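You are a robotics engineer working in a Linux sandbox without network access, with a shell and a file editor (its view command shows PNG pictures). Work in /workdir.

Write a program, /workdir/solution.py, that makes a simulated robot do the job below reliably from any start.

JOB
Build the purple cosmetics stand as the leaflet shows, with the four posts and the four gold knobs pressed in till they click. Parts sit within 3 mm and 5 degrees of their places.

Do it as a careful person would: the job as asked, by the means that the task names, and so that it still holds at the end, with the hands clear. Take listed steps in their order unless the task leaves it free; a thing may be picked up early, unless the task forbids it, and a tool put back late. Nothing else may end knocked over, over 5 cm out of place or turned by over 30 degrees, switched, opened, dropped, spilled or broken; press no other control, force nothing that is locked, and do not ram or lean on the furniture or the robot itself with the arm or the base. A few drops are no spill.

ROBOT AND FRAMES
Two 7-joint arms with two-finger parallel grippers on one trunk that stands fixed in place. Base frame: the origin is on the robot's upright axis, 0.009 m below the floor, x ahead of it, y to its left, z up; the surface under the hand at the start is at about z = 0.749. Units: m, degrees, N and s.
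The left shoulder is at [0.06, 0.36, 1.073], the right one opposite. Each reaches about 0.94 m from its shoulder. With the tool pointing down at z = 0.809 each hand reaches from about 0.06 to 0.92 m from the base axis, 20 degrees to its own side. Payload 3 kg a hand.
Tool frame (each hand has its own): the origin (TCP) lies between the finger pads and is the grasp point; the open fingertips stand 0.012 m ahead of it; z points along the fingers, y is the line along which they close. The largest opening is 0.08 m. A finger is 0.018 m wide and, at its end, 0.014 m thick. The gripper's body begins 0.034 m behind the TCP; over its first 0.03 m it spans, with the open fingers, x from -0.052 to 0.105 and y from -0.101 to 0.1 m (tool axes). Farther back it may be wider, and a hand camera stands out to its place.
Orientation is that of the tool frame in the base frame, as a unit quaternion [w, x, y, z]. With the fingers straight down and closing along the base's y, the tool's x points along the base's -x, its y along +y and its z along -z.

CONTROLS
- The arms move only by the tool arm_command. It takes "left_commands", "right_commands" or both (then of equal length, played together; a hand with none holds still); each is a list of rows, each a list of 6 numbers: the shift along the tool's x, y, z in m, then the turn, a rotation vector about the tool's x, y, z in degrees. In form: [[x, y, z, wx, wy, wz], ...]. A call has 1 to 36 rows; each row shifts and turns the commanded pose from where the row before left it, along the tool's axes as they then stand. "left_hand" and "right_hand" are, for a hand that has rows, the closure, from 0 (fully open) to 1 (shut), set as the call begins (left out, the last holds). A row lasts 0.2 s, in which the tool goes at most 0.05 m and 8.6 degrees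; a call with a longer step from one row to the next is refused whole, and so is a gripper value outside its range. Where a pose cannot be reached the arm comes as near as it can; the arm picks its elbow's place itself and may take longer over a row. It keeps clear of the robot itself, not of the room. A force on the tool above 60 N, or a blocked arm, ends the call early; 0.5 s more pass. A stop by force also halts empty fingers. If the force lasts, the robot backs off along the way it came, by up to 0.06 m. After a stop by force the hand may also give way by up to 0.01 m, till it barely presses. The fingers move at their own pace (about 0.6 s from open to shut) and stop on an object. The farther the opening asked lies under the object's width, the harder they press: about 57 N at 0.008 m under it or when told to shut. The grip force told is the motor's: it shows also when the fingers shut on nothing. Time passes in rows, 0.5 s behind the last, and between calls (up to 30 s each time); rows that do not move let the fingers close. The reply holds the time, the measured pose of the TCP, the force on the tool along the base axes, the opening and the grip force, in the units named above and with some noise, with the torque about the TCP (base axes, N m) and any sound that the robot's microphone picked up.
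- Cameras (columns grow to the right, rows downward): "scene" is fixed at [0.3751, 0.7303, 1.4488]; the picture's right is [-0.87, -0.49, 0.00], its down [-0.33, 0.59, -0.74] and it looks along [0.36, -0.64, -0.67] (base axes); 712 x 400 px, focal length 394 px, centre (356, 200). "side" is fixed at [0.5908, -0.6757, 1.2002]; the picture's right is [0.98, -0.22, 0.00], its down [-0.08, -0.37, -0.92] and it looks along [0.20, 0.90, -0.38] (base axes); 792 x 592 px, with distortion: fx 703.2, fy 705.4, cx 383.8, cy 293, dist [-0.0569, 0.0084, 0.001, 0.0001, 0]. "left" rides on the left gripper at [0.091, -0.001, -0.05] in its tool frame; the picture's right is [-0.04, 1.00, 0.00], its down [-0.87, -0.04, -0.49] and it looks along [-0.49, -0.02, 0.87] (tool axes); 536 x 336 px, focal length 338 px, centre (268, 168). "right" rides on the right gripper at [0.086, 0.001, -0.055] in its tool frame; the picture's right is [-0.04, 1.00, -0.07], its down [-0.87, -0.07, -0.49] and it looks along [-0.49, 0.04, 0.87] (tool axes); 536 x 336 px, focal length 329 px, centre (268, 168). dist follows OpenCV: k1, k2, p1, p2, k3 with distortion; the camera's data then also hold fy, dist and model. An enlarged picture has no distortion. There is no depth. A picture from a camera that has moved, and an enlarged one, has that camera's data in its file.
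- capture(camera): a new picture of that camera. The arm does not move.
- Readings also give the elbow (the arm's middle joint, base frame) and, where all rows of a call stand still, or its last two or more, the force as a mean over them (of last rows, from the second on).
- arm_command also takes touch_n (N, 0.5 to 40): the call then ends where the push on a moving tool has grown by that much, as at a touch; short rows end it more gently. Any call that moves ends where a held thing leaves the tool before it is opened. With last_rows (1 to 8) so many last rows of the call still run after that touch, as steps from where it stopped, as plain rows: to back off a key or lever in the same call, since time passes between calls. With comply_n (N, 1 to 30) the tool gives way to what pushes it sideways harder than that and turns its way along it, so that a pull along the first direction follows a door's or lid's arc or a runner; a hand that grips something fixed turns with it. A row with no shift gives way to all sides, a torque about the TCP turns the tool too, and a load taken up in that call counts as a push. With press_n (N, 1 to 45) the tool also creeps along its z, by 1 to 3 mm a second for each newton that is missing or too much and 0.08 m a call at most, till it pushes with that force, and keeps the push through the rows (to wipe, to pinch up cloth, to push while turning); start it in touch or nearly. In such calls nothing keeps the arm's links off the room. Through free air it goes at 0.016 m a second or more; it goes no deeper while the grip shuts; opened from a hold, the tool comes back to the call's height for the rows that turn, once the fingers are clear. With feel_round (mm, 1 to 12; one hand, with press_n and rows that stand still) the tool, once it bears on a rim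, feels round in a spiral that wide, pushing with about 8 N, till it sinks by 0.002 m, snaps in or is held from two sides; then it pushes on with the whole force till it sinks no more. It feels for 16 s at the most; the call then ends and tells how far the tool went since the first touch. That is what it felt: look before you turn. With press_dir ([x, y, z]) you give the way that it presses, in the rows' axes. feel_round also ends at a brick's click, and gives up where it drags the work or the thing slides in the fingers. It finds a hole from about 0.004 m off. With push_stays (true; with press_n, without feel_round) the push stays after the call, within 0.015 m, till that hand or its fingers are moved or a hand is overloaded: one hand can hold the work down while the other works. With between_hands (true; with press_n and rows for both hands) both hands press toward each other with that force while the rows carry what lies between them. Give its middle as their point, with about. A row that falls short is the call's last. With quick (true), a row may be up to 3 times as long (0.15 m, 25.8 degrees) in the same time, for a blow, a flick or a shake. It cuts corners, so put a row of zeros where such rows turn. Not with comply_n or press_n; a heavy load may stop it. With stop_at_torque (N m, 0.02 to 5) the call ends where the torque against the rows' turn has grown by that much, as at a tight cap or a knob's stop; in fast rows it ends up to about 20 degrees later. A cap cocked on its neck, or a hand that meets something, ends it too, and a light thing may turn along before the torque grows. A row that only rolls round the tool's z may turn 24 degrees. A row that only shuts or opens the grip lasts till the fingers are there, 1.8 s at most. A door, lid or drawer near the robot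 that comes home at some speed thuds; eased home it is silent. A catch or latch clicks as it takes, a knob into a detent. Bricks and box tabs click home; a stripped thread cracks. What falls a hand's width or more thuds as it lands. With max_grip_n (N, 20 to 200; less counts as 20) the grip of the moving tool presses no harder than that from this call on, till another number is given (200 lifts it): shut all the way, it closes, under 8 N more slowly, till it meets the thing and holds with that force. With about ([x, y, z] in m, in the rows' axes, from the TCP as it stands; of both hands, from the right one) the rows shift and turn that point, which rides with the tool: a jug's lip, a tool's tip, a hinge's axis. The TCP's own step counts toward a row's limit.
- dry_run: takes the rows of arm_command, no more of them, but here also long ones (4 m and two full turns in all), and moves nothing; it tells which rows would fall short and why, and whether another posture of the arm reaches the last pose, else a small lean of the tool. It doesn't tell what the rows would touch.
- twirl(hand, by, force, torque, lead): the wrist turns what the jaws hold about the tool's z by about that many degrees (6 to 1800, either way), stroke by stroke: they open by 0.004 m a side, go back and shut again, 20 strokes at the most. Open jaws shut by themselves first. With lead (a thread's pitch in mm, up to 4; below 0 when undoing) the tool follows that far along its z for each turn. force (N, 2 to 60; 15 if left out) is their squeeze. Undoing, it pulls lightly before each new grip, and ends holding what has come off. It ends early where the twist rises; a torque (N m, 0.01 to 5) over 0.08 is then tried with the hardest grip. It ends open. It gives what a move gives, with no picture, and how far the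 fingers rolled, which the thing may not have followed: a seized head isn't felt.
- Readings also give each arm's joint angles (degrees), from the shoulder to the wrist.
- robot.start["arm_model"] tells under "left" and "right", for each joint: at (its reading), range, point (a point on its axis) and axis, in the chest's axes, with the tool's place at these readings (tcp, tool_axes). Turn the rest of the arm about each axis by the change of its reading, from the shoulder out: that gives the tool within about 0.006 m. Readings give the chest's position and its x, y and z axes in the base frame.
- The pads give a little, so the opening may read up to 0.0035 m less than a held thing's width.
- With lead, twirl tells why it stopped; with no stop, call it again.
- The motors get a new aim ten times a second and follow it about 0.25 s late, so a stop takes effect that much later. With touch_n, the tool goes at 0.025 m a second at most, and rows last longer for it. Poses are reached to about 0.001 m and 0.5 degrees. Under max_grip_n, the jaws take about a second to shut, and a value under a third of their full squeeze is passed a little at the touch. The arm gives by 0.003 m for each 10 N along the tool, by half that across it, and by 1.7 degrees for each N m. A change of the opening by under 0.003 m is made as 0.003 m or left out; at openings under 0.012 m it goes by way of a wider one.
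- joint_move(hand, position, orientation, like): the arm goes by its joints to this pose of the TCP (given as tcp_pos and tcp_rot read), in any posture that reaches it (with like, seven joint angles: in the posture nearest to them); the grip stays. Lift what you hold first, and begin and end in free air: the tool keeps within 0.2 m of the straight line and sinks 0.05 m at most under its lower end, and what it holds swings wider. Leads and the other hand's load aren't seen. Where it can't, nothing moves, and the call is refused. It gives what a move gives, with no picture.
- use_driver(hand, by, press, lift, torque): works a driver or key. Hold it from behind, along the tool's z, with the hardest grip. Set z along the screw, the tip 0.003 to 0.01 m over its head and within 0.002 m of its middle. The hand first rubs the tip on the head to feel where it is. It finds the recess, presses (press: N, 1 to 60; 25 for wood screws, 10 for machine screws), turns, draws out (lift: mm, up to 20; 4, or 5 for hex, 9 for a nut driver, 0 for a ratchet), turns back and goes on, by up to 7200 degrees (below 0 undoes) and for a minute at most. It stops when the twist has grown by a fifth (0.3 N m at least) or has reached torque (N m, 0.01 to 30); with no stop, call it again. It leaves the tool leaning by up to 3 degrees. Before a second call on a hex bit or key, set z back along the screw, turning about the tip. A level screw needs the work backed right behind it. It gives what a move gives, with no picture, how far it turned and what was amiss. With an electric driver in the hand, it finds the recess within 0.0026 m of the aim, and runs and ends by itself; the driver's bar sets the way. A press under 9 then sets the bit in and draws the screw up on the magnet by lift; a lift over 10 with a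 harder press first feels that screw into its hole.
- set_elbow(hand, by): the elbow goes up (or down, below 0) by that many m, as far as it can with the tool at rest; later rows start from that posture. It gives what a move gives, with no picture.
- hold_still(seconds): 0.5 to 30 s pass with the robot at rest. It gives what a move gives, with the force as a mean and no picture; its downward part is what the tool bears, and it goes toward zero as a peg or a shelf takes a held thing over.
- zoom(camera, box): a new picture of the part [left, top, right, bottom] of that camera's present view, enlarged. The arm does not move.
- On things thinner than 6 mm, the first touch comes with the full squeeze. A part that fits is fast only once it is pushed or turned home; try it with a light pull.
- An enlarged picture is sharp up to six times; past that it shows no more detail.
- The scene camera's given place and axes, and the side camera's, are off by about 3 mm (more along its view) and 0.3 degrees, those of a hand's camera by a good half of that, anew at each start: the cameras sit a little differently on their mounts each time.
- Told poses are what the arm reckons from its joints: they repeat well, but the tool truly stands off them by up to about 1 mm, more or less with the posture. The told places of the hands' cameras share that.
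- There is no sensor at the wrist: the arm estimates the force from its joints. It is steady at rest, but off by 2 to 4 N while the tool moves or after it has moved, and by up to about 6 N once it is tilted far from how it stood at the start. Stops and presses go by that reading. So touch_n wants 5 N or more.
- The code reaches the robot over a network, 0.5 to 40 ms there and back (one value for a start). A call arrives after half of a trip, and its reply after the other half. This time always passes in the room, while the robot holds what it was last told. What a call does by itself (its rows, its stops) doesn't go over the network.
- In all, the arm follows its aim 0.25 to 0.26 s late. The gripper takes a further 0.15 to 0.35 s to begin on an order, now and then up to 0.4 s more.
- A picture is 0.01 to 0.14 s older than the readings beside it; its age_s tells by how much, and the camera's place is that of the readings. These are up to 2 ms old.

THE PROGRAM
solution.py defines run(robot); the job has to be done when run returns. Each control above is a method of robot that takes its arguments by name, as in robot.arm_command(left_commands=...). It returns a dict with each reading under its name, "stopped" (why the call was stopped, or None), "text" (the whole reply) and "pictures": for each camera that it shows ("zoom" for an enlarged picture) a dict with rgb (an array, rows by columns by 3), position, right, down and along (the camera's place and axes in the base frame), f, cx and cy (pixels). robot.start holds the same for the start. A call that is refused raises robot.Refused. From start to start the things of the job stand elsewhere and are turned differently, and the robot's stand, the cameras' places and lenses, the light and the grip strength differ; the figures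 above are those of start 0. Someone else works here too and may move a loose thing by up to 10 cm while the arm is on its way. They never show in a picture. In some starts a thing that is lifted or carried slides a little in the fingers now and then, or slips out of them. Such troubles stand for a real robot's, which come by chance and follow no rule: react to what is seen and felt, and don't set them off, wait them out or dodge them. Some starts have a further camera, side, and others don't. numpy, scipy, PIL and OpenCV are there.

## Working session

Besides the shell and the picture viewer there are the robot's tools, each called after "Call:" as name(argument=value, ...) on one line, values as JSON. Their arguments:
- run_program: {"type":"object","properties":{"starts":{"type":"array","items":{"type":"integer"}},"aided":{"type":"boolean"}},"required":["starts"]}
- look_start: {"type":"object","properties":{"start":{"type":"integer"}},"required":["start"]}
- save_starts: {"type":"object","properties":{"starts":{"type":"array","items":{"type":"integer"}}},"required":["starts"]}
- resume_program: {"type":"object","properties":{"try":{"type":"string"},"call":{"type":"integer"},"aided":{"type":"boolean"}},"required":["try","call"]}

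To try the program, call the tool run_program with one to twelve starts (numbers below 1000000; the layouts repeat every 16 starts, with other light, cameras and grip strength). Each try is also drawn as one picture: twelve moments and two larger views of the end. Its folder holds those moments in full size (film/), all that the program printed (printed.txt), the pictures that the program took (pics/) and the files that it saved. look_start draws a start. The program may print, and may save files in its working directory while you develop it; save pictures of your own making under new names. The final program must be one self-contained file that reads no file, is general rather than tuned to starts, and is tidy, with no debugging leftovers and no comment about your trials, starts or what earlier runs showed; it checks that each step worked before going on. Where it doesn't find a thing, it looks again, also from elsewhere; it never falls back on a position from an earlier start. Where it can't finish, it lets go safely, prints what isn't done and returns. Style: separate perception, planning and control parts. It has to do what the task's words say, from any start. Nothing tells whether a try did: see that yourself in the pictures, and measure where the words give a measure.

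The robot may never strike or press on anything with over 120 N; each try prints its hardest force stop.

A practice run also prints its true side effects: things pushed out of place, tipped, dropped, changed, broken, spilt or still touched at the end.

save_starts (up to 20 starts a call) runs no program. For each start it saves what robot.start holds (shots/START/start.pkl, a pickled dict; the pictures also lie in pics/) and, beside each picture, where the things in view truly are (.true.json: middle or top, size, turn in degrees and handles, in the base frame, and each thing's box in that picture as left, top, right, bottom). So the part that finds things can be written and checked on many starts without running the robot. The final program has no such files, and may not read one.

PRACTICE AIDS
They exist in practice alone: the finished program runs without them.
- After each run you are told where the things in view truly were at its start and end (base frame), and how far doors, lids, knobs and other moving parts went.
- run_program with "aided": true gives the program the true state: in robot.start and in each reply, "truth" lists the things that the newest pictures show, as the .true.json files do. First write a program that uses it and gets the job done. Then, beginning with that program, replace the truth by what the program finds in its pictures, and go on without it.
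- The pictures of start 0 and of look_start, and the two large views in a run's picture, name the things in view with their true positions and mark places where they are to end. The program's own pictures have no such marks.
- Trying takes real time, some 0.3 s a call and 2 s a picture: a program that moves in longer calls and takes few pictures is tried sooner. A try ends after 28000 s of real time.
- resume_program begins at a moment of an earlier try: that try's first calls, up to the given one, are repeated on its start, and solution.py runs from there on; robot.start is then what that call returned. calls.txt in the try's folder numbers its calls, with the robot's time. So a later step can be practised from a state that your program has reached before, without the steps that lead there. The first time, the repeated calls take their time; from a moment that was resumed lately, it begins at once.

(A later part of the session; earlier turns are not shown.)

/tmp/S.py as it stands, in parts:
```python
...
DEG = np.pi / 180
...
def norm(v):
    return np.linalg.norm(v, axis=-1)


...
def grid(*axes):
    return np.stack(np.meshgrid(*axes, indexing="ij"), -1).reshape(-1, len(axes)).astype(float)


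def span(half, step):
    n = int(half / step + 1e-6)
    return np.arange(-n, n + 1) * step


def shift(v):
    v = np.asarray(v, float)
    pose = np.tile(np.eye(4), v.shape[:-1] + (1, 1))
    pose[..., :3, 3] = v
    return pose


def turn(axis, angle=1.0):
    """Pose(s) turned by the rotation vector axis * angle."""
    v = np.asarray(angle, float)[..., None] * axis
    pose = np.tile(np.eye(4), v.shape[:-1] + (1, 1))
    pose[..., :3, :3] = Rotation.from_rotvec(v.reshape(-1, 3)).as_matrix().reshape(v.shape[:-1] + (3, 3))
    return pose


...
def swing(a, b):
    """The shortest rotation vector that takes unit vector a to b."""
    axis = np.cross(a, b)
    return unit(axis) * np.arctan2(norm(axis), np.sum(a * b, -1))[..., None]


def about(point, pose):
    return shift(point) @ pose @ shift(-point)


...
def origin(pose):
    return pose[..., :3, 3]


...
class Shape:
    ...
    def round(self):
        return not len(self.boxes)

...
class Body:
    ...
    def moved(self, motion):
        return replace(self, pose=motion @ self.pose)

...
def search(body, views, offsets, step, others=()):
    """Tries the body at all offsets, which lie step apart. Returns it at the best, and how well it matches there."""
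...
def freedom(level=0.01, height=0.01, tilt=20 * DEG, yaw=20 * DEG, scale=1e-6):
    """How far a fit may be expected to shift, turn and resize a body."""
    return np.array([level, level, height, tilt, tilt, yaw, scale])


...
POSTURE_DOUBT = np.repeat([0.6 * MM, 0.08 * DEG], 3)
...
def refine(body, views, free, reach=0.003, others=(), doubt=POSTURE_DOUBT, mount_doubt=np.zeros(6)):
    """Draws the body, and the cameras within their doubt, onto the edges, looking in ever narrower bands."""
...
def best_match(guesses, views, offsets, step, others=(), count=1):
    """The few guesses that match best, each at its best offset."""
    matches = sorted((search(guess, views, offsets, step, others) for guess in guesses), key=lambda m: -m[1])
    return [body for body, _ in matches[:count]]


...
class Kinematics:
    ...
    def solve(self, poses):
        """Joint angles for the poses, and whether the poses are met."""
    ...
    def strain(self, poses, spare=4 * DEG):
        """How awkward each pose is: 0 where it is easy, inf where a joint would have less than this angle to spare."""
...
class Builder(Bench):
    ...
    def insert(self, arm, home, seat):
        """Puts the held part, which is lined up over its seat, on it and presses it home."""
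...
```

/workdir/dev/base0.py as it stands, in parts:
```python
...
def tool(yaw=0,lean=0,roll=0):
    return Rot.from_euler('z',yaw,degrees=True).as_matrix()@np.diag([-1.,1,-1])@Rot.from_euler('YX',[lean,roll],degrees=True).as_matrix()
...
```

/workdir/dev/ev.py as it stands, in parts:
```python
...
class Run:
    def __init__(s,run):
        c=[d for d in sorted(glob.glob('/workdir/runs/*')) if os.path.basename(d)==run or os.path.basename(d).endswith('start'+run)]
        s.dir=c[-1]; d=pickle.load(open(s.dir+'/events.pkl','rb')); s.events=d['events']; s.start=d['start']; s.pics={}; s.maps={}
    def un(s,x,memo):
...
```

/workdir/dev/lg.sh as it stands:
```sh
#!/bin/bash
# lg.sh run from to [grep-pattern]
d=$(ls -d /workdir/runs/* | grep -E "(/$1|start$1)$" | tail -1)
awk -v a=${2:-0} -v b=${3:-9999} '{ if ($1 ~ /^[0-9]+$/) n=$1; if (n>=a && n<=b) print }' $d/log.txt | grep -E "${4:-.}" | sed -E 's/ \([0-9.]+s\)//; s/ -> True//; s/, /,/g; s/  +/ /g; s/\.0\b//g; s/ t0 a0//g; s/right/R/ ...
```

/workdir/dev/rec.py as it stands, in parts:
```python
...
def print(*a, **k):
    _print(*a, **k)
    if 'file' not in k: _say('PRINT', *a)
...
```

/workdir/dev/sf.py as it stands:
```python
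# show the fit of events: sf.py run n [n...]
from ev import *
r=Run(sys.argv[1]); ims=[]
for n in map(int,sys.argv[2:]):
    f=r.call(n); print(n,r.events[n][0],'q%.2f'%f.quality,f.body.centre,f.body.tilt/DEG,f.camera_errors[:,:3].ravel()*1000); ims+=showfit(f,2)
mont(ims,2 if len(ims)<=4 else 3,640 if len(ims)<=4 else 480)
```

```bash
cd /workdir; cat src/d_motion.py; sed -n 95,346p src/a_geometry.py
```

```text
# ======================================================================================================
# Planning: reach, clearance and paths
# ======================================================================================================

DOWN = np.diag([-1.0, 1, -1, 1])        # fingers straight down, closing along y
AT_TOOL = np.eye(4)                     # the tool's pose in its own frame
ELBOW_UP = np.array([0, 20, 0, 100, 0, 60, 0]) * DEG
# Joint angles within which the arm keeps its elbow up, and those where it is also far from any singular posture.
WORKING_RANGE = np.array([(-99, 99), (-69, 99), (-99, 99), (29, 169), (-119, 119), (-8, 169), (-360, 360)]) * DEG
EASY_RANGE = np.array([(-60, 60), (-30, 60), (-60, 60), (72, 130), (-80, 80), (44, 130), (-360, 360)]) * DEG
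TRAVEL_MARGIN = 0.024       # beside and under a travelling hand
SLIDE_MARGIN = {POST: 0.032, KNOB: 0.008, BOTTOM: 0.02, TOP: 0.02}      # more under a load, which may slide down
ARM_MARGIN = 0.02           # between the two arms
LIMB_RADIUS = 0.06          # of the balls that stand for the forearm


def tool_pose(way):
    """The pose for way = (x, y, z, lean as a rotation vector, yaw)."""
    return shift(way[..., :3]) @ turn(way[..., 3:6]) @ turn(Z, way[..., 6]) @ DOWN


def lean_of(pose):
    return np.arccos(np.clip(-pose[..., 2, 2], -1, 1))


class Kinematics:
    """One arm, with its elbow up."""

    def __init__(self, model, chest, tool):
        self.points = apply(chest, model["point"])
        self.axes = unit(np.array(model["axis"]) @ chest[:3, :3].T)
        self.readings, self.limits, self.tool = np.radians(model["at"]), np.radians(model["range"]), tool
        self.wrist_sense = -np.sign(self.axes[6] @ tool[:3, 2])
        self.shoulder = self.points[0]
        self.parking = shift(self.shoulder + (0.42, 0.2 * np.sign(self.shoulder[1]), 0.05)) @ DOWN
        self.other_parked = self.envelope(self.parking[None])[0] * (1, -1, 1, 1, 1)
        self.shunned = []       # tool poses with which a step has failed

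    def easy_yaw(self, position):
        """The yaw at which the last joint is in the middle of its range."""
        return bearing(position - self.shoulder) + self.wrist_sense * self.limits[6].mean()

    def way(self, pose):
        """The inverse of tool_pose, with the yaw that the wrist can take."""
        lean = swing(-Z, pose[..., :3, 2])
        easy = self.easy_yaw(origin(pose))
        yaw = easy + wrap(bearing(-(turn(-lean) @ pose)[..., :3, 0]) - easy)
        return np.concatenate([origin(pose), lean, yaw[..., None]], -1)

    def forward(self, joints):
        """For rows of joint angles: the tool's poses, and the joints' points and axes."""
        motion, points, axes = np.tile(np.eye(4), (len(joints), 1, 1)), [], []
        for point, axis, angle in zip(self.points, self.axes, (joints - self.readings).T):
            points.append(motion[:, :3, :3] @ point + origin(motion))
            axes.append(motion[:, :3, :3] @ axis)
            motion = motion @ about(point, turn(axis, angle))
        return motion @ self.tool, np.stack(points, 1), np.stack(axes, 1)

    def solve(self, poses):
        """Joint angles for the poses, and whether the poses are met."""
        azimuth = bearing(origin(poses) - self.shoulder)
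        joints = np.tile(ELBOW_UP, (len(poses), 1))
        joints[:, 0] = azimuth * np.sign(self.axes[0, 2])
        joints[:, 6] = (self.way(poses)[:, 6] - azimuth) * self.wrist_sense
        for _ in range(12):
            tool, points, axes = self.forward(joints)
            error = np.hstack([origin(poses) - origin(tool), 0.3 * rotvec(poses @ inverse(tool))])
            if norm(error).max() < 0.2 * MM:
                break
            rates = np.concatenate([np.cross(axes, origin(tool)[:, None] - points), 0.3 * axes], -1)
            rates[:, 2] = 0
            step = rates @ np.linalg.solve(np.swapaxes(rates, 1, 2) @ rates + 1e-4 * np.eye(6), error[..., None])
            joints += step[..., 0] / np.maximum(1, np.abs(step).max(1) / 0.5)
        return joints, norm(error) < MM

    def strain(self, poses, spare=4 * DEG):
        """How awkward each pose is: 0 where it is easy, inf where a joint would have less than this angle to spare."""
        def room(ranges, from_limits):
            low, high = np.clip(ranges, self.limits[:, :1] + from_limits, self.limits[:, 1:] - from_limits).T
            return np.minimum(joints - low, high - joints).min(1)

        joints, met = self.solve(poses)
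        beyond = np.maximum(0, -room(EASY_RANGE, 42 * DEG) / (30 * DEG))
        return np.where(met & (room(WORKING_RANGE, 5 * DEG) > spare), beyond ** 2 * np.maximum(1, beyond), np.inf)

    def limb(self, poses):
        """Per pose, the centres of balls that cover the forearm from the elbow on; it widens toward the wrist."""
        _, points, axes = self.forward(self.solve(poses)[0])
        elbow, wrist, across = points[:, None, 3], points[:, None, 4], axes[:, None, 5]
        along, aside = grid(np.linspace(0, 1, 7), [-0.07, 0, 0.07]).T[..., None]
        return elbow + along * (wrist - elbow) + aside * along ** 2 * across

    def envelope(self, poses):
        """Per pose, the space of the forearm and the hand, and that which they need to rise to parking height.

        It is given as upright capsules: (x, y, z) of the lower end, radius, length.
        """
        limb = self.limb(poses)
        on_hand = np.array([(0, 0, -260, 60), (0, 0, -205, 70), (0, 0, -140, 60), (0, 70, -80, 62), (0, -70, -80, 62),
                            (0, 0, -80, 62), (0, 0, -20, 50), (95, 0, -62, 40)]) * MM
        radii = np.concatenate([np.full(limb.shape[1], LIMB_RADIUS), on_hand[:, 3]])
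        lengths = np.maximum(0, origin(self.parking - poses)[:, 2:])
        return np.dstack([np.hstack([limb, apply(poses, on_hand[:, :3])]), *np.broadcast_arrays(radii, lengths)])


def gap_between(envelopes, other):
    """For each envelope, its least distance from the other one."""
    apart = envelopes[..., None, :3] - other[:, :3]
    apart[..., 2] -= np.clip(apart[..., 2], -envelopes[..., None, 4], other[:, 4])
    return (norm(apart) - envelopes[..., None, 3] - other[:, 3]).min((-1, -2))


class Terrain:
    """The height of all that is on the table, as a map. What is clear of it can also rise straight up."""
    CELL, CORNER, CELLS = 2 * MM, np.array([0.1, -1.0]), (600, 1000)

    def __init__(self, height):
        self.height = np.broadcast_to(height, self.CELLS).astype(np.float32)
        self.widened = {}

    @classmethod
    def places(cls):
        return (grid(*map(range, cls.CELLS), [0]) * cls.CELL + (*cls.CORNER, 0)).reshape(*cls.CELLS, 3)

    @classmethod
    def cells(cls, points):
        return tuple(np.clip(np.rint((points[..., k] - cls.CORNER[k]) / cls.CELL).astype(int), 0, cls.CELLS[k] - 1)
                     for k in (0, 1))

    def with_bodies(self, bodies):
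        terrain = Terrain(self.height)
        for body in bodies:
            points = body.at(body.shape.surface(1.3 * MM))
            np.maximum.at(terrain.height, self.cells(points), points[:, 2].astype(np.float32))
        return terrain

    def headroom(self, points, margin):
        """How high each set of points is over the highest thing within a margin around it."""
        if margin not in self.widened:
            steps = span(margin + self.CELL / 2, self.CELL)
            disc = np.hypot(*np.meshgrid(steps, steps)) <= margin + self.CELL / 2
            self.widened[margin] = cv2.dilate(self.height, disc.astype(np.uint8))
        return (points[..., 2] - self.widened[margin][self.cells(points)]).min(-1)


def terrain_of(scene, *without):
    """The scene as a terrain. The leaflet's place behind the board, and the next table, are kept free."""
    places = Terrain.places()
    along, across, _ = np.moveaxis(scene.board.local(places) * scene.board.scale, -1, 0)
    behind = across - BOARD.boxes[0, 1, 1] * scene.board.scale
    leaflet = np.clip(2 * behind, 0, 0.275) * (np.abs(along) < 0.28)
    height = ground(scene.board, places) + np.maximum(leaflet, 0.275 * (np.abs(along) > 0.54))
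    return Terrain(height).with_bodies(scene.bodies(*without))


def limb_underside(kinematics, poses):
    """Per pose, points on the underside of the forearm."""
    around, down = grid(range(0, 360, 30), [0, 30, 55, 80]).T * DEG
    underside = LIMB_RADIUS * (heading(around) * np.cos(down)[:, None] - np.sin(down)[:, None] * Z)
    return (kinematics.limb(poses)[:, :, None] + underside).reshape(len(poses), -1, 3)


def limb_room(kinematics, poses, terrain):
    """How high the forearm is over the terrain for each pose."""
    return terrain.headroom(limb_underside(kinematics, poses), 14 * MM)


def lift_needed(kinematics, poses, opening, load, terrain, margin=TRAVEL_MARGIN):
    """How far over each pose the tool has to be to travel, with this margin to the sides."""
    rooms = [limb_room(kinematics, poses, terrain), terrain.headroom(apply(poses, hand(AT_TOOL, opening).skin), margin)]
    if load:
        rooms.append(terrain.headroom(apply(poses, load.skin), margin) - SLIDE_MARGIN[load.shape])
    return np.maximum(0, TRAVEL_MARGIN - np.min(rooms, 0))


def route(arm, goal, terrain, other_arm):
    """Ways (see tool_pose) from straight over the tool to straight over the goal, or None if there are none."""
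    kinematics, start = arm.kinematics, arm.pose
    first, last = kinematics.way(start), kinematics.way(goal)
    length = norm((last - first)[:3]) + 0.13 * norm((last - first)[3:])
    share = np.linspace(0, 1, 4 + int(length / 0.01))[:, None]
    if gap_between(kinematics.envelope(goal[None]), other_arm)[0] < ARM_MARGIN:
        return None
    for margin in (TRAVEL_MARGIN, 0.008):
        options = []
        for bend in square(0.14, 0.07) * min(1, length / 0.3):
            ways = first + share * (last - first)
            ways[:, :3] += 4 * share * (1 - share) * bend
            needed = ways[:, 2] + lift_needed(kinematics, tool_pose(ways), arm.opening, arm.load, terrain, margin)
            hill = np.minimum(np.maximum.accumulate(needed), np.maximum.accumulate(needed[::-1])[::-1])
            ways[:, 2] = ndimage.uniform_filter1d(ndimage.maximum_filter1d(hill, 5), 5, mode="nearest")
            options.append((ways[:, 2].max() + 0.4 * norm(bend), ways))
        for _, ways in sorted(options, key=lambda option: option[0]):
            poses = tool_pose(ways)
            strain = kinematics.strain(poses, spare=0)
            if strain.max() < max(strain[0], strain[-1], 1.2) + 1:
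                gaps = gap_between(kinematics.envelope(np.concatenate([[start], poses])), other_arm)
                if np.all(gaps > np.minimum(np.maximum.accumulate(gaps), ARM_MARGIN) - 0.005):
                    return ways
    return None
def origin(pose):
    return pose[..., :3, 3]


def pose_gap(a, b):
    """How far two poses are apart, at a hand's width from their origins."""
    error = inverse(a) @ b
    return norm(origin(error)) + 0.1 * norm(rotvec(error))


def apply(pose, points):
    """Points through one pose, or (n, 3) points through each of many."""
    moved = np.asarray(points) @ np.swapaxes(pose[..., :3, :3], -1, -2)
    return moved + (origin(pose) if pose.ndim == 2 else origin(pose)[..., None, :])


def line(a, b, spacing):
    n = max(1, int(round(norm(b - a) / spacing)))
    return a + (np.arange(n)[:, None] + 0.5) / n * (b - a)


def spokes(radius, spacing):
    n = max(8, int(2 * np.pi * radius / spacing))
    return heading(np.arange(n) * 2 * np.pi / n)


def segment_distance(a, b, points):
    """Distances (m, n) from m segments a-b to n points."""
    along, offset = (b - a)[:, None], points - a[:, None]
    t = np.clip(np.sum(offset * along, -1) / np.sum(along * along, -1), 0, 1)
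    return norm(offset - t[..., None] * along)


class Shape:
    """A solid made of boxes and of turned pieces whose axes run along z.

    turned: (x, y, [(radius, z), ...] from the foot up);  boxes: (x0, x1, y0, y1, z0, z1);
    holes: (x, y, (radius, z) of the mouth, (radius, z) where the bore begins).
    """

    def __init__(self, name, colour=None, turned=(), boxes=(), holes=()):
        self.name, self.colour = name, colour
        self.boxes = np.reshape(boxes, (-1, 3, 2)) * MM
        self.rims = np.reshape([(x, y, *p) for x, y, profile in turned for p in profile], (-1, 4)) * MM
        self.cones = np.reshape([(x, y, *a, *b) for x, y, profile in turned
                                 for a, b in zip(profile, profile[1:]) if b[1] > a[1]], (-1, 6)) * MM
        self.holes = np.reshape([(x, y, *mouth, *bore) for x, y, mouth, bore in holes], (-1, 6)) * MM

    @lru_cache(maxsize=None)
    def surface(self, spacing):
        """Points all over the surface."""
        points = []
        for a, b in zip(self.rims, self.rims[1:]):
            if np.all(a[:2] == b[:2]):
                points += [(x, y, z) + r * spokes(r, spacing)
                           for x, y, r, z in np.linspace(a, b, int(norm(b - a) / spacing) + 2)]
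        for box in self.boxes:
            ticks = [np.linspace(a, b, int((b - a) / spacing) + 2) for a, b in box]
            points += [grid(*ticks[:k], box[k], *ticks[k + 1:]) for k in range(3)]
        return np.unique(np.concatenate(points), axis=0)

    @property
    def skin(self):
        return self.surface(9 * MM)

    @property
    def round(self):
        return not len(self.boxes)

    @cached_property
    def middle(self):
        return Z * (self.skin[:, 2].min() + self.skin[:, 2].max()) / 2

    def distance(self, points):
        """About how far points lie outside the solid (below 0: inside)."""
        x, y, z = np.moveaxis(points, -1, 0)
        gaps = [[np.abs(v - (a + b) / 2) - (b - a) / 2 for v, (a, b) in zip((x, y, z), box.tolist())]
                for box in self.boxes]
        gaps += [[np.hypot(x - cx, y - cy) - max(r0, r1), np.abs(z - (z0 + z1) / 2) - (z1 - z0) / 2]
                 for cx, cy, r0, z0, r1, z1 in self.cones.tolist()]
        return np.min([np.sqrt(sum(np.maximum(g, 0) ** 2 for g in gap)) + np.minimum(np.max(gap, 0), 0)
                       for gap in gaps], 0)

    def blocks(self, eye, points, slack=0.08 * MM):
        """Whether the solid, shrunk by slack, lies between the eye and each point."""
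        ray = points - eye
        ray = np.where(np.abs(ray) < 1e-9, 1e-9, ray)[:, None]
        ends = [(self.boxes[..., k] + s - eye) / ray for k, s in enumerate((slack, -slack))]
        in_box = np.maximum(np.minimum(*ends).max(-1), 0) < np.minimum(np.maximum(*ends).min(-1), 1)
        x, y, r0, z0, r1, z1 = self.cones.T
        dx, dy, dz = np.moveaxis(ray, -1, 0)
        ends = (z0 + slack - eye[2]) / dz, (z1 - slack - eye[2]) / dz
        first, last = np.maximum(np.minimum(*ends), 0), np.minimum(np.maximum(*ends), 1)
        slope = (r1 - r0) / (z1 - z0)
        ex, ey, er = eye[0] - x, eye[1] - y, r0 - slack + slope * (eye[2] - z0)
        a, b = dx ** 2 + dy ** 2 - (slope * dz) ** 2, ex * dx + ey * dy - er * slope * dz
        nearest = np.clip(-b / np.where(np.abs(a) < 1e-12, 1e-12, a), first, last)
        depth = np.min([a * t * t + 2 * b * t for t in (first, nearest, last)], 0) + ex ** 2 + ey ** 2 - er ** 2
        return in_box.any(1) | ((first < last) & (depth < 0)).any(1)

    def edges(self, eye, spacing, with_boxes):
        """Points and tangents of the edges and outlines that face the eye, hidden ones too."""
        pieces = []
        for x, y, r, z in np.concatenate([self.rims, self.holes[:, :4]]):
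            out = spokes(r, spacing)
            pieces.append(((x, y, z) + r * out, np.cross(Z, out)))
        for x, y, mouth, level, r, z in self.holes:
            out = spokes(r, spacing)
            ray = eye - (x, y, z) - r * out
            through = norm((r * out + ray * (level - z) / ray[:, 2:])[:, :2]) < mouth - 0.5 * MM
            if z != level:
                pieces.append(((x, y, z) + r * out[through], np.cross(Z, out[through])))
        segments = []
        for x, y, r0, z0, r1, z1 in self.cones:
            to_eye = eye - (x, y, z0)
            cosine = (r0 + (r1 - r0) / (z1 - z0) * to_eye[2]) / max(norm(to_eye[:2]), 1e-9)
            if abs(cosine) < 1:
                for out in heading(bearing(to_eye) + np.arccos(cosine) * np.array([-1, 1])):
                    segments.append(((x, y, z0) + r0 * out, (x, y, z1) + r1 * out))
        for box in self.boxes if with_boxes else ():
            corners = grid(*box)
            segments += [(corners[i], corners[i + k]) for i in range(8) for k in (2, 4)
                         if not i & k and norm(corners[i + k] - corners[i]) > 0.03]
        for a, b in segments:
            points = line(a, b, spacing)
            pieces.append((points, np.tile(unit(b - a), (len(points), 1))))
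        return [np.concatenate(column) for column in zip(*pieces)]


@dataclass(eq=False)
class Body:
    """A shape at a pose and size."""
    shape: Shape
    pose: np.ndarray
    scale: float = 1.0

    def at(self, local):
        return apply(self.pose, np.asarray(local) * self.scale)

    def local(self, points):
        return (points - origin(self.pose)) @ self.pose[:3, :3] / self.scale

    def moved(self, motion):
        return replace(self, pose=motion @ self.pose)

    def blocks(self, eye, points, slack=0.08 * MM):
        return self.shape.blocks(self.local(eye), self.local(points), slack)

    def distance(self, points):
        return self.shape.distance(self.local(points)) * self.scale

    @property
    def centre(self):
        return self.at(self.shape.middle)

    @property
    def axis(self):
        return self.pose[:3, 2]

    @property
    def tilt(self):
        return np.arccos(np.clip(self.axis[2], -1, 1))

    @property
    def skin(self):
        return self.at(self.shape.skin)


def motion_between(body, pose):
    """The least motion that takes the body to the pose, or to one in which it looks the same."""
    if body.shape.round:
        return shift(origin(pose)) @ turn(swing(body.axis, pose[:3, 2])) @ shift(-origin(body.pose))
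    return pose @ turn(Z, np.pi * (pose[:3, 0] @ body.pose[:3, 0] < 0)) @ inverse(body.pose)


# The kit at its usual size; the size at hand is measured.
CORNERS = [(93.7, 55.8), (-93.7, 55.8), (-93.7, -55.8), (93.7, -55.8)]
POST_PROFILE = [(6, 0), (7, 1), (7, 16), (9, 16), (9, 106), (5.5, 106), (5.5, 146), (3.5, 148)]
KNOB_PROFILE = [(11, 0), (11, 16), (8.5, 21), (3, 24)]
SOCKET_PROFILE = [(12, 0), (12, 32)]
TRAY = [(-84, 84, 54, 58, 0, 27), (-84, 84, -58, -54, 0, 27), (92, 96, -46, 46, 0, 27),
        (-96, -92, -46, 46, 0, 27), (-2, 2, -56, 56, 0, 27), (-92, 92, -54, 54, 0, 4)]

POST = Shape("post", "white", turned=[(0, 0, POST_PROFILE)])
KNOB = Shape("knob", "gold", turned=[(0, 0, KNOB_PROFILE)], holes=[(0, 0, (7.4, 0), (5.8, 1.5))])
BOTTOM = Shape("bottom shelf", "purple", [(x, y, SOCKET_PROFILE) for x, y in CORNERS], TRAY,
               [(x, y, (8.6, 32), (7.1, 30.5)) for x, y in CORNERS])
TOP = Shape("top shelf", "purple", [(x, y, SOCKET_PROFILE) for x, y in CORNERS], TRAY,
            [(x, y, (6, 32), (6, 32)) for x, y in CORNERS])
BOARD = Shape("board", "wood", boxes=[(-275, 275, -165, 165, 0, 14)])
RINGS = Shape("the board's rings", turned=[(x, y, [(15, 14), (15, 26), (8, 26)]) for x in (160, 230) for y in (0, 80)])

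# The gripper with its camera, in the tool frame. A finger: (half width, from, to outward of its pad, from, to in z).
FINGER = [(9, 0, 14, -8, 12), (10, 5, 21, -22, -8), (11, 0, 27, -36, -22)]
HAND_BOXES = [(-22, 22, -102, 102, -64, -32), (-32, 32, -104, 104, -128, -64), (-53, -20, -16, 16, -84, -38),
              (74, 108, -24, 24, -62, -40), (74, 120, -24, 24, -84, -54), (30, 80, -12, 12, -104, -66),
              (-43, 43, -45, 0, -155, -103), (-37, 37, -94, -45, -150, -103)]
WRIST = (0, 0, [(52, -290), (52, -165), (46, -165), (46, -103)])


@lru_cache(maxsize=None)
def hand_shape(opening_mm, whole):
    boxes = [(-w, w, *sorted((s * (opening_mm / 2 + a), s * (opening_mm / 2 + b))), z0, z1)
             for w, a, b, z0, z1 in FINGER for s in (-1, 1)]
    return Shape("hand", boxes=boxes + HAND_BOXES, turned=[WRIST]) if whole else Shape("fingers", boxes=boxes)


def hand(pose, opening):
    return Body(hand_shape(round(opening / MM), True), pose)


def fingers(pose, opening):
    return Body(hand_shape(round(opening / MM), False), pose)


# The leaflet's order: each part's shape, and the place of its foot from the bottom shelf's.
SEATS = [(shape, np.array(place) * MM) for shape, places in (
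    (POST, [(x, y, 16) for x, y in CORNERS]), (TOP, [(0, 0, 122)]), (KNOB, [(x, y, 154) for x, y in CORNERS]))
    for place in places]
TOP_SEAT = 4
KNOB_SEATS = range(TOP_SEAT + 1, len(SEATS))
TALLEST = 0.175     # about the height of the whole stand


@dataclass
class Scene:
    """What is known of the things on the table. A part in a hand is not among them."""
    board: Body
    bottom: Body
    loose: list = field(default_factory=list)
    seated: set = field(default_factory=set)        # the seats that have a part on them
    home: set = field(default_factory=set)          # those where it is all the way in

    def seat(self, number):
        """The part of this seat as it is to end."""
        shape, place = SEATS[number]
        return Body(shape, self.bottom.pose @ shift(place * self.bottom.scale), self.bottom.scale)

    def bodies(self, *without):
        """All but the board itself, and but these bodies or seat numbers."""
        parts = [body for body in (self.bottom, *self.loose) if body and body not in without]
        return [replace(self.board, shape=RINGS), *parts, *[self.seat(n) for n in self.seated if n not in without]]

    def lacks(self, shape, held):
        """How many parts of this shape are neither seated, nor loose, nor among the held shapes."""
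        free_seats = sum(s is shape and n not in self.seated for n, (s, _) in enumerate(SEATS))
        return free_seats - sum(body.shape is shape for body in self.loose) - held.count(shape)

    def due(self):
        """The seats of the leaflet's present step that are not done."""
        undone = [n for n in range(len(SEATS)) if n not in self.home]
        return [n for n in undone if SEATS[n][0] is SEATS[undone[0]][0]]
```

```bash
cd /workdir; W=200 dev/lg.sh 035_start1601 507 560 | grep -v -E 'find_stand|knob@\[[0-9.,-]+\]$' | cut -c1-200; echo; W=200 dev/lg.sh 035_start1602 310 362 | grep -v -E 'find_stand|knob@\[[0-9.,-]+\]$' | cut -c1-200
```

```text
 507 1131.1 #119 track board@[756.3,34.4,757.8] t0 a-84.2 -> Fit(q0.78 n[238,250,235,191] board@[756.3,34.3,757.8] t0 a-84.2)
 )
 507 1131.1 #120 likely_knobs board@[756.3,34.3,757.8] t0 a-84.2 -> [625,-214,777] [603,112,777] [918,-258,763]
 507 1131.1 deliver R
 508 1140.4 travel R P[826,25.3,926.3] l59.9 y-38.2
 508 1140.4 line_up R
 511 1143.5 travel L P[769.3,339.5,1253.4] l27.9 y-85.8
 513 1143.5 #121 track top shelf@[726,-10.8,906.7] t0 a164.6 -> Fit(q0.78 n[117,115,35] top shelf@[726.4,-11.6,906.8] t0 a164.9)
 513 1143.5 #122 fit_in_hand knob@[832.4,19.2,1029.2] t0.2 a-171.2 P[824.6,25.8,1020.1] l60 y-38.2 -> Fit(q0.72 n[85,0,0] knob@[833.7,18.6,1028.6] t0.2 a-107.1)
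 521 1155 lower R P[825.1,25.8,950.1] l60.1 y-37.8 -> -0.0001
 525 1155 #123 track top shelf@[726.4,-11.6,906.7] t0 a164.9 -> Fit(q0.84 n[120,0] top shelf@[726.3,-10.8,906.9] t0 a165.5)
 525 1155 #124 fit_in_hand knob@[833.6,18.1,958.5] t0.3 a-98.4 P[824.6,25.4,950] l60 y-38.7 -> Fit(q0.78 n[88,41] knob@[833.8,18.3,958.2] t0.4 a-104.9)
 525 1155 -> P[824.5,27.7,927.4] l60.1 y-38.1
 525 1155 insert R P[824.5,27.7,927.4] l60.1 y-38.1 7
 530 1161.7 . arm_command R [0.8244,0.028,0.9364] F [-0.1,2.6,2.8] w 0.021 24.9 {'stopped': 'stopped in row 9 (R hand): the force on the tool changed by as muc'}
 530 1161.7 lower R P[824.5,27.7,927.4] l60.1 y-38.1 -> 0.0090
 534 1165.9 . arm_command R [0.8247,0.0288,0.9366] F [-0.7,1,5.6] w 0.021 24.9 {'stopped': 'stopped in row 5 (R hand): the force on the tool changed by as muc'}
 534 1165.9 lower R P[824.5,27.7,927.4] l60.1 y-38.1 -> 0.0092
 535 1183 . arm_command R [0.8266,0.0333,0.9365] F [0.31,1.75,9.38] w 0.021 25.1 {'the R tool went since the first touch': [0.0022,0.0045,0]}
 535 1183 feel_for_hole R -> None
 535 1183 PRINT Setback: the knob does not go onto its seat.
 536 1185.8 survey 
 536 1185.8 travel R P[558.1,31.9,1244.2] l3.2 y-3.8 -> False
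 536 1185.8 travel R P[449.4,31.9,1182.2] l11 y-3.8 -> False
 536 1185.8 travel R P[359,31.9,1095.7] l25 y-4.1 -> False
 536 1185.8 travel R P[529.7,31.9,1093] l11 y-3.8 -> False
 536 1185.8 travel R P[614.5,31.9,1138.3] l3.2 y-3.8 -> False
 536 1185.8 travel R P[570.9,-35.7,1244.2] l3.2 y16.2 -> False
 538 1197.3 travel L P[457.3,254.1,1188.8] l14 y-25.3
 539 1197.3 travel R P[558.1,31.9,1244.2] l3.2 y-3.8 -> False
 539 1197.3 travel R P[614.5,31.9,1138.3] l3.2 y-3.8 -> False
 539 1197.3 travel R P[570.9,-35.7,1244.2] l3.2 y16.2 -> False
 539 1197.3 travel R P[468.8,-72.9,1182.2] l11 y16.2 -> False
 539 1197.3 travel R P[570.2,-87.5,1244.2] l3.2 y-3.8 -> False
 539 1197.3 travel R P[623.8,-16.5,1138.3] l3.2 y16.2 -> False
 541 1209.2 travel L P[767.3,493.9,1099.6] l14 y-105.3
 542 1209.2 stand_clear 
 542 1209.2 put_aside R
 543 1216.7 travel L P[480.2,560.1,1123.2] l0 y-0
 543 1216.7 travel R P[691.7,-203.7,787.8] l30.7 y4.3 -> False
 543 1216.7 travel R P[691.7,-203.7,787.8] l30.7 y4.3 -> False
 543 1216.7 PRINT Setback: there is nowhere to put the knob.
 543 1216.7 let_go R
 544 1223.1 . arm_command R [0.8284,0.0328,0.9366] F [-0.9,2.2,4.3] w 0.021 25 {'stopped': 'stopped in row 13 (R hand): the force on the tool changed by as mu'}
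 545 1225.1 . arm_command R [0.8288,0.0323,0.9366] F [0.3,3.3,4.4] w 0.021 24.8 {'stopped': 'stopped in row 8 (R hand): the force on the tool changed by as muc'}
 545 1225.1 lower R P[827.2,30.7,750.6] l59.8 y-38 -> 0.1860
 548 1230.1 travel R P[480.2,-559.9,1123.2] l0 y-0 -> False
 548 1230.1 travel R P[480.2,-559.9,1123.2] l0 y-0 -> False
 548 1230.1 PRINT Not done; still to be put on and pressed home: 4 x knob.
 548 1230.1 cpu 235.017341947

 310 618.9 travel R P[480,-560,1123] l0 y-0
 311 622.9 travel L P[615.4,-203.3,824.3] l15 y-67.5
 311 622.9 travel L P[615.4,-203.3,824.3] l15 y-67.5
 312 622.9 #66 track knob@[621.3,-217.7,761.6] -> Fit(q0.71 n[225] knob@[621,-218.6,761.6] t0 a136.2)
 313 624.9 travel L P[621,-218.6,766.4] l15 y-67.5
 317 631.5 lower L P[621,-218.6,766.4] l15 y-67.5 -> -0.0005
 318 633.3 . arm_command L [0.621,-0.2182,0.7658] F [2.59,-0.15,-0.09] w 0.0198 19.2 
 319 634.4 . arm_command L [0.621,-0.2181,0.7658] F [2.72,-0.28,0.17] w 0.0194 51.3 
 320 635.8 deliver L
 321 638.9 travel L P[669.5,-90.2,910.4] l15 y-81.9
 321 638.9 line_up L
 323 645.5 travel R P[693.2,-229.3,1085.9] l32.9 y104.3
 324 645.5 #67 track top shelf@[762.7,-48.9,879.5] t0 a173.1 -> Fit(q0.77 n[111,109] top shelf@[761.4,-49.3,879.8] t0 a173.3)
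 324 645.5 #68 fit_in_hand knob@[669.1,-89.9,947.4] t0.2 a95.9 P[669.2,-90.2,952] l15.2 y-82 -> Fit(q0.44 n[84,76] knob@[668.9,-88.9,946] t0.5 a89.1)
 326 648.9 lower L P[668.6,-92.3,935] l14.7 y-82 -> -0.0002
 328 648.9 #69 track top shelf@[761.4,-49.3,879.5] t0 a173.3 -> Fit(q0.78 n[135,105] top shelf@[761.6,-48.6,879.7] t0 a173.5)
 328 648.9 #70 fit_in_hand knob@[668.5,-91,928.8] t0.1 a145.1 P[668.8,-92.3,934.8] l14.7 y-82 -> Fit(q0.55 n[84,81] knob@[668.9,-91.8,929.3] t5.8 a96.1)
 329 651.4 travel L P[668.6,-91.5,911.3] l8.9 y-82.1
 333 656.3 lower L P[668.6,-91.5,934.3] l8.9 y-82.1 -> -0.0004
 335 656.3 #71 track top shelf@[761.6,-48.6,879.5] t0 a173.5 -> Fit(q0.79 n[136,105] top shelf@[761.6,-48.6,879.6] t0 a173.5)
 335 656.3 #72 fit_in_hand knob@[668.8,-90.8,928.5] t0.4 a166 P[668.7,-91.8,933.9] l9.1 y-82.7 -> Fit(q0.59 n[230,97] knob@[668.4,-84.3,924.9] t36 a-93)
 335 656.3 put_aside L
 335 656.3 PRINT Setback: there is nowhere to put the knob.
 336 659.2 survey 
 337 664.5 travel L P[566.7,-61.7,1245.7] l4.3 y-4.5
 339 668 travel R P[726.1,-419.5,1137.7] l4.9 y83.6
 342 676.2 . joint_move R [0.3715,-0.0494,1.0987] F [0.5,-0.7,1.4] w 0.0798 0 [52.2,-29,-0.6,150,-38.7,44.5,72.6] 
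 342 676.2 travel R P[372.8,-47.9,1099.4] l32.9 y4.3
 345 683.2 . joint_move L [0.5956,0.3288,1.1027] F [-0.8,-0.7,-0.4] w 0.0194 50.7 [1.4,-10,-0.6,129.7,15.5,47,-53.3] 
 345 683.2 travel L P[595.2,328.4,1093.9] l18.2 y-44.8
 346 683.2 #74 track board@[765.6,-52.8,743.8] t0 a-92.9 -> Fit(q0.74 n[238,195,236,250] board@[766.4,-52.6,743.8] t0 a-92.9)
 )
 346 683.2 #75 likely_knobs board@[766.4,-52.6,743.8] t0 a-92.9 -> [625,-165,762] [602,-19,749] [631,-317,749]
 346 683.2 deliver L
 347 689.3 travel L P[683.4,12.5,917.3] l44.8 y-78.2
 347 689.3 line_up L
 350 698.8 . joint_move R [0.705,-0.1325,1.0886] F [0.8,0.4,0.1] w 0.0798 0 [10.3,22.6,1.5,88.7,34.2,70.4,-103.9] 
 350 698.8 travel R P[706.3,-133.1,1085.8] l32.9 y104.3
 351 698.8 #76 track top shelf@[763.5,-49.1,879.5] t0 a173.1 -> Fit(q0.71 n[174,87] top shelf@[761.8,-48.5,879.8] t0 a173.2)
 351 698.8 #77 fit_in_hand knob@[683.1,11.9,947.2] t0.4 a59.3 P[683.7,11.5,958.7] l45.2 y-77.7 -> Fit(q0.60 n[63,123] knob@[683,9.7,954] t30.2 a87.4)
 352 701.9 travel L P[681.5,12.9,911] l15.2 y-81.7
 353 704 lower L P[681.5,12.9,934] l15.2 y-81.7 -> -0.0005
 355 704 #78 track top shelf@[761.8,-48.5,879.5] t0 a173.2 -> Fit(q0.77 n[145,101] top shelf@[761.4,-48.6,879.6] t0 a173)
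 355 704 #79 fit_in_hand knob@[680.9,14.3,928.5] t0.1 a-4.5 P[681.5,13.5,933.5] l15.1 y-81.6 -> Fit(q0.50 n[87,73] knob@[681.3,14.4,928] t0.3 a71)
 355 704 -> P[681,12.9,911.3] l14.9 y-81.6
 355 704 insert L P[681,12.9,911.3] l14.9 y-81.6 8
 360 710.8 . arm_command L [0.6813,0.0131,0.9182] F [0.8,-2.1,-0.8] w 0.0194 50.4 {'stopped': 'stopped in row 9 (L hand): the force on the tool changed by as much'}
 360 710.8 lower L P[681,12.9,911.3] l14.9 y-81.6 -> 0.0069
 360 710.8 press L 50 0.9093
 361 711.9 . arm_command L [0.6812,0.013,0.9149] F [1.22,-2.01,-0.7] w 0.0194 51.3 
 362 713 . arm_command L [0.6814,0.0133,0.9129] F [1.2,-1.89,2.99] w 0.0194 51.6 
```

```bash
cd /workdir/dev; python sf.py 035_start1602 68 70 72
```

```text
68 fit_in_hand q0.44 [ 0.6689 -0.0889  0.946 ] 0.4572887525802756 [ 0.0034  0.0006 -0.0019  0.0034 -0.0022 -0.0005]
70 fit_in_hand q0.55 [ 0.6689 -0.0918  0.9293] 5.836838248038231 [ 0.0008 -0.0012 -0.0017  0.0008 -0.0013 -0.0016]
72 fit_in_hand q0.59 [ 0.6684 -0.0843  0.9249] 36.0134394568947 [-0.0025  0.0006 -0.0011 -0.0024 -0.0016  0.    ]
```

View /tmp/m.png

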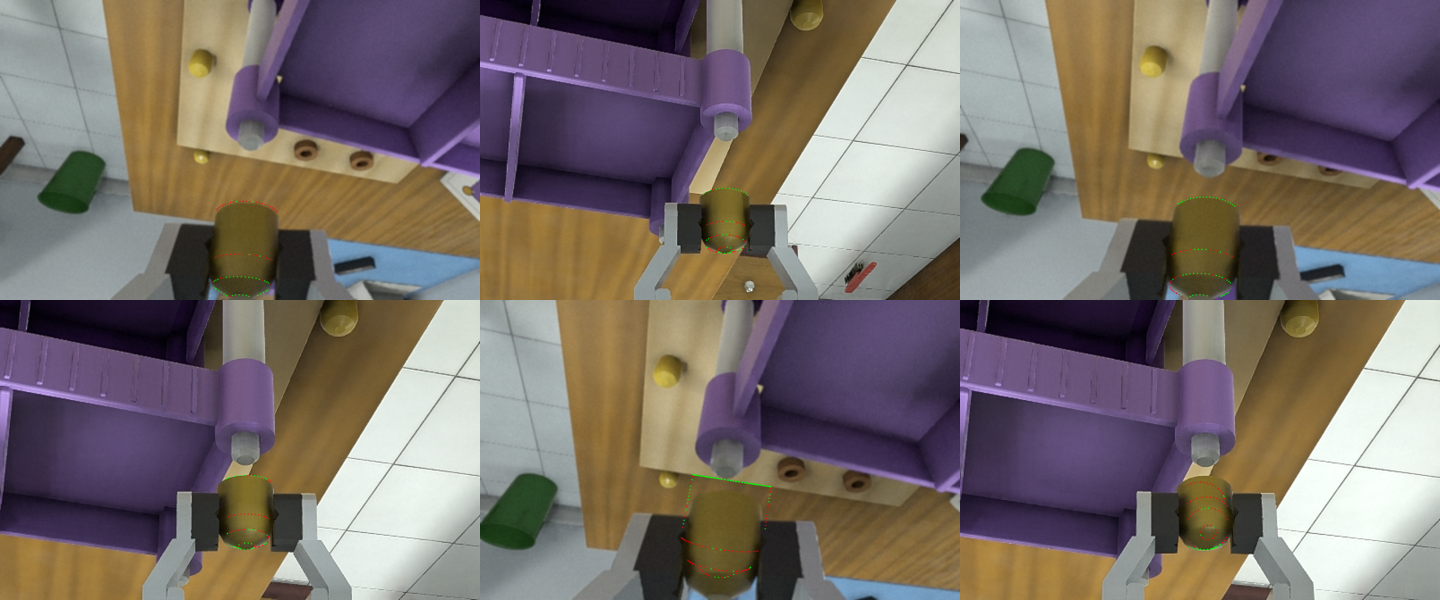

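```bash
cd /workdir/dev; cat > /tmp/t7.py <<'E'
import sys; sys.path.insert(0,'/workdir/dev')
from ev import *
def both(part, tool, views, others):
    slides = grid(span(0.014, 0.002), [0], span(0.014, 0.002)) @ tool[:3, :3].T
    free = freedom(tilt=1.5 * DEG)
    def best_fit(guesses):
        fits = [refine(body, views, free, 0.003, others, doubt=POSTURE_DOUBT / 4) for body in guesses]
        return max(fits, key=lambda fit: fit.quality)
    sunk = [part.moved(shift(-depth * Z)) for depth in np.arange(0, 0.013, 0.003)]
    slid = best_fit([*sunk, search(part, views, slides, 0.002, others)[0]])
    if slid.quality > 0.6: return slid,None
    turns = span(36 * DEG, 6 * DEG)
    guesses = [part.moved(about(origin(tool), turn(tool[:3, 1], angle))) for angle in turns]
    return slid,best_fit(best_match(guesses, views, slides, 0.002, others, count=3))
n=0
for d in sorted(glob.glob('/workdir/runs/0[23]*'))[int(sys.argv[1])::2]:
    name=os.path.basename(d)
    if name<'026' or not os.path.exists(d+'/events.pkl'): continue
    r=Run(name)
    for i,e in enumerate(r.events):
        if e[0]=='fit_in_hand' and e[1][0][1][1]=='knob':
            a=r[i]; s,t=both(*a); n+=1
            if t and (t.quality>s.quality+0.0 or s.quality<0.48):
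                print(name,i,'slid %.2f'%s.quality,((s.body.centre-a[0].centre)*1000).round(1),'turned %.2f'%t.quality,'ang %.0f'%(norm(swing(t.body.axis,a[0].axis))/DEG),'WIN' if t.quality>s.quality+.05 else '',flush=True)
    r.pics.clear()
print(n)
E
export OMP_NUM_THREADS=1; (timeout 560 python /tmp/t7.py 0 > /tmp/o0.txt & timeout 560 python /tmp/t7.py 1 > /tmp/o1.txt; wait); cat /tmp/o0.txt /tmp/o1.txt | sort
```

```text
026_start6 85 slid 0.46 [-0.2  1.   0.1] turned 0.47 ang 6 
026_start8 65 slid 0.53 [-0.3 -0.   0.3] turned 0.54 ang 6 
026_start8 89 slid 0.48 [ 0.4 -1.2  0.4] turned 0.41 ang 6 
027_start11 15 slid 0.47 [0.1 0.  0. ] turned 0.50 ang 6 
027_start11 73 slid 0.55 [ 0.2 -0.7 -0. ] turned 0.58 ang 6 
028_start7 116 slid 0.57 [ 0.1 -0.5  0.3] turned 0.61 ang 0 
030_start113 58 slid 0.47 [-0.3  2.   0.3] turned 0.47 ang 0 
030_start124 64 slid 0.58 [-0.9 -0.9 -0.9] turned 0.58 ang 6 
030_start124 80 slid 0.46 [-0.8 -0.7 -0. ] turned 0.46 ang 0 
030_start124 82 slid 0.41 [ 1.   1.5 -1.3] turned 0.42 ang 6 
034_start113 58 slid 0.44 [ 0.7 -2.9 -2.4] turned 0.42 ang 6 
034_start113 71 slid 0.47 [-0.6 -2.2 -1.2] turned 0.47 ang 0 
034_start193 79 slid 0.58 [0.  0.1 0.3] turned 0.60 ang 6 
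034_start289 126 slid 0.59 [-0.2 -0.1 -1.6] turned 0.59 ang 1 
035_start1601 115 slid 0.48 [0.3 1.1 1.1] turned 0.52 ang 6 
035_start1601 91 slid 0.57 [0.1 0.7 0.6] turned 0.62 ang 6 WIN
035_start1602 68 slid 0.44 [-0.2  1.  -1.5] turned 0.29 ang 36 
035_start1602 70 slid 0.46 [0.5 0.3 0.3] turned 0.55 ang 6 WIN
035_start1602 72 slid 0.47 [ 0.4  0.1 -0.1] turned 0.59 ang 36 WIN
035_start1602 77 slid 0.24 [-1.1  6.5  3.3] turned 0.60 ang 30 WIN
035_start1602 95 slid 0.47 [-1.   0.6  0.1] turned 0.49 ang 6 
147
156
```

```bash
cd /workdir/dev; tail -15 ../runs/035_start1601/calls.txt | cut -c1-250; cat > /tmp/t8.py <<'E'
import sys; sys.path.insert(0,'/workdir/dev')
from ev import *
r=Run('035_start1601')
arms,scene,part,goals=r[72][:4]
tool=r[124][1]
arm=arms[1]; K=arm.kinematics
for z in (0,0.02,0.04,0.06,0.08,0.1,0.12):
    p=shift([0.002,0.006,z])@tool
    j,m=K.solve(p[None]); print(origin(p),(j[0]/DEG).round(),m,K.strain(p[None],spare=0))
print(K.limits/DEG)
E
python /tmp/t8.py
```

```text
534 1165.9 s arm_command
535 1183.0 s arm_command
536 1185.8 s arm_command
537 1192.4 s capture
538 1197.3 s arm_command
539 1197.3 s capture
540 1203.8 s capture
541 1209.2 s arm_command
542 1209.2 s capture
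543 1216.7 s arm_command
544 1223.1 s arm_command
545 1225.1 s arm_command
546 1226.2 s arm_command
547 1228.9 s arm_command
548 1230.1 s arm_command
[0.8266 0.0314 0.95  ] [ 37.  73.   0.  33. -63.  69.  97.] [ True] [2.2572]
[0.8266 0.0314 0.97  ] [ 37.  71.   0.  34. -63.  70.  96.] [ True] [2.0999]
[0.8266 0.0314 0.99  ] [ 37.  70.   0.  34. -62.  71.  95.] [ True] [2.103]
[0.8266 0.0314 1.01  ] [ 37.  69.   0.  33. -62.  72.  93.] [ True] [2.2721]
[0.8266 0.0314 1.03  ] [ 37.  69.   0.  30. -61.  73.  90.] [ True] [2.8236]
[0.8266 0.0314 1.05  ] [ 37.  70.   0.  25. -60.  75.  88.] [ True] [inf]
[0.8266 0.0314 1.07  ] [ 37.  67.   0.  28. -60.  75.  87.] [False] [inf]
[[-164.  164.]
 [ -99.   99.]
 [-164.  164.]
 [   6.  174.]
 [-164.  164.]
 [ -33.  179.]
 [-209.  119.]]
```

```bash
cd /workdir/dev; grep -n "self.terrain()\|placings(\|best_placing(" ../src/*.py | cut -c1-170; grep -n "terrain\|placing" *.py | cut -c1-140 | head -20
```

```text
../src/e_plan.py:137:def placings(arm, load, opening, goals, terrain):
../src/e_plan.py:145:def best_placing(arm, load, opening, goals, terrain):
../src/e_plan.py:147:    costs, poses = placings(arm, load, opening, goals, terrain)
../src/e_plan.py:175:            cost, grasp, _ = best_placing(arm, as_held(part, hold), hold.opening, [Goal(part.pose)], terrain)
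../src/e_plan.py:177:                more, _, goal = best_placing(arm, as_held(part, hold), hold.opening, goals, terrain)
../src/e_plan.py:244:        cost = hold.cost + best_placing(arm, load, hold.opening, goals, terrain)[0]
../src/e_plan.py:246:            onward = np.minimum(onward, cost + placings(arm, load, hold.opening, stops, terrain)[0])
../src/g_task.py:37:        ways = route(arm, goal, self.terrain(), self.other(arm).envelope)
../src/g_task.py:54:            if (lift_needed(kinematics, sway, arm.opening, arm.load, self.terrain()).max() < 0.01
../src/g_task.py:64:        lift, = lift_needed(arm.kinematics, arm.pose[None], arm.opening, arm.load, self.terrain(), 0.008)
../src/g_task.py:81:        for pose in viewpoints(arm, aims, distances, subjects, earlier, self.terrain(), other.envelope)[:6]:
../src/g_task.py:293:        cost, pose, goal = best_placing(arm, arm.load, self.transfer.hold.opening, goals, terrain_of(self.scene))
../src/g_task.py:339:                if np.isinf(pose_costs(arm.kinematics, pose[None], arm.opening, self.terrain(), arm.load)[0]):
p1.py:18:    terrain=Terrain(0.93)
p1.py:22:        ways=route(arm.kinematics,arm.pose,goal,arm.cloud,ter or terrain,o.spheres)
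top.py:3:    t=terrain_of(scene); h=t.height-origin(scene.board.pose)[2]
```

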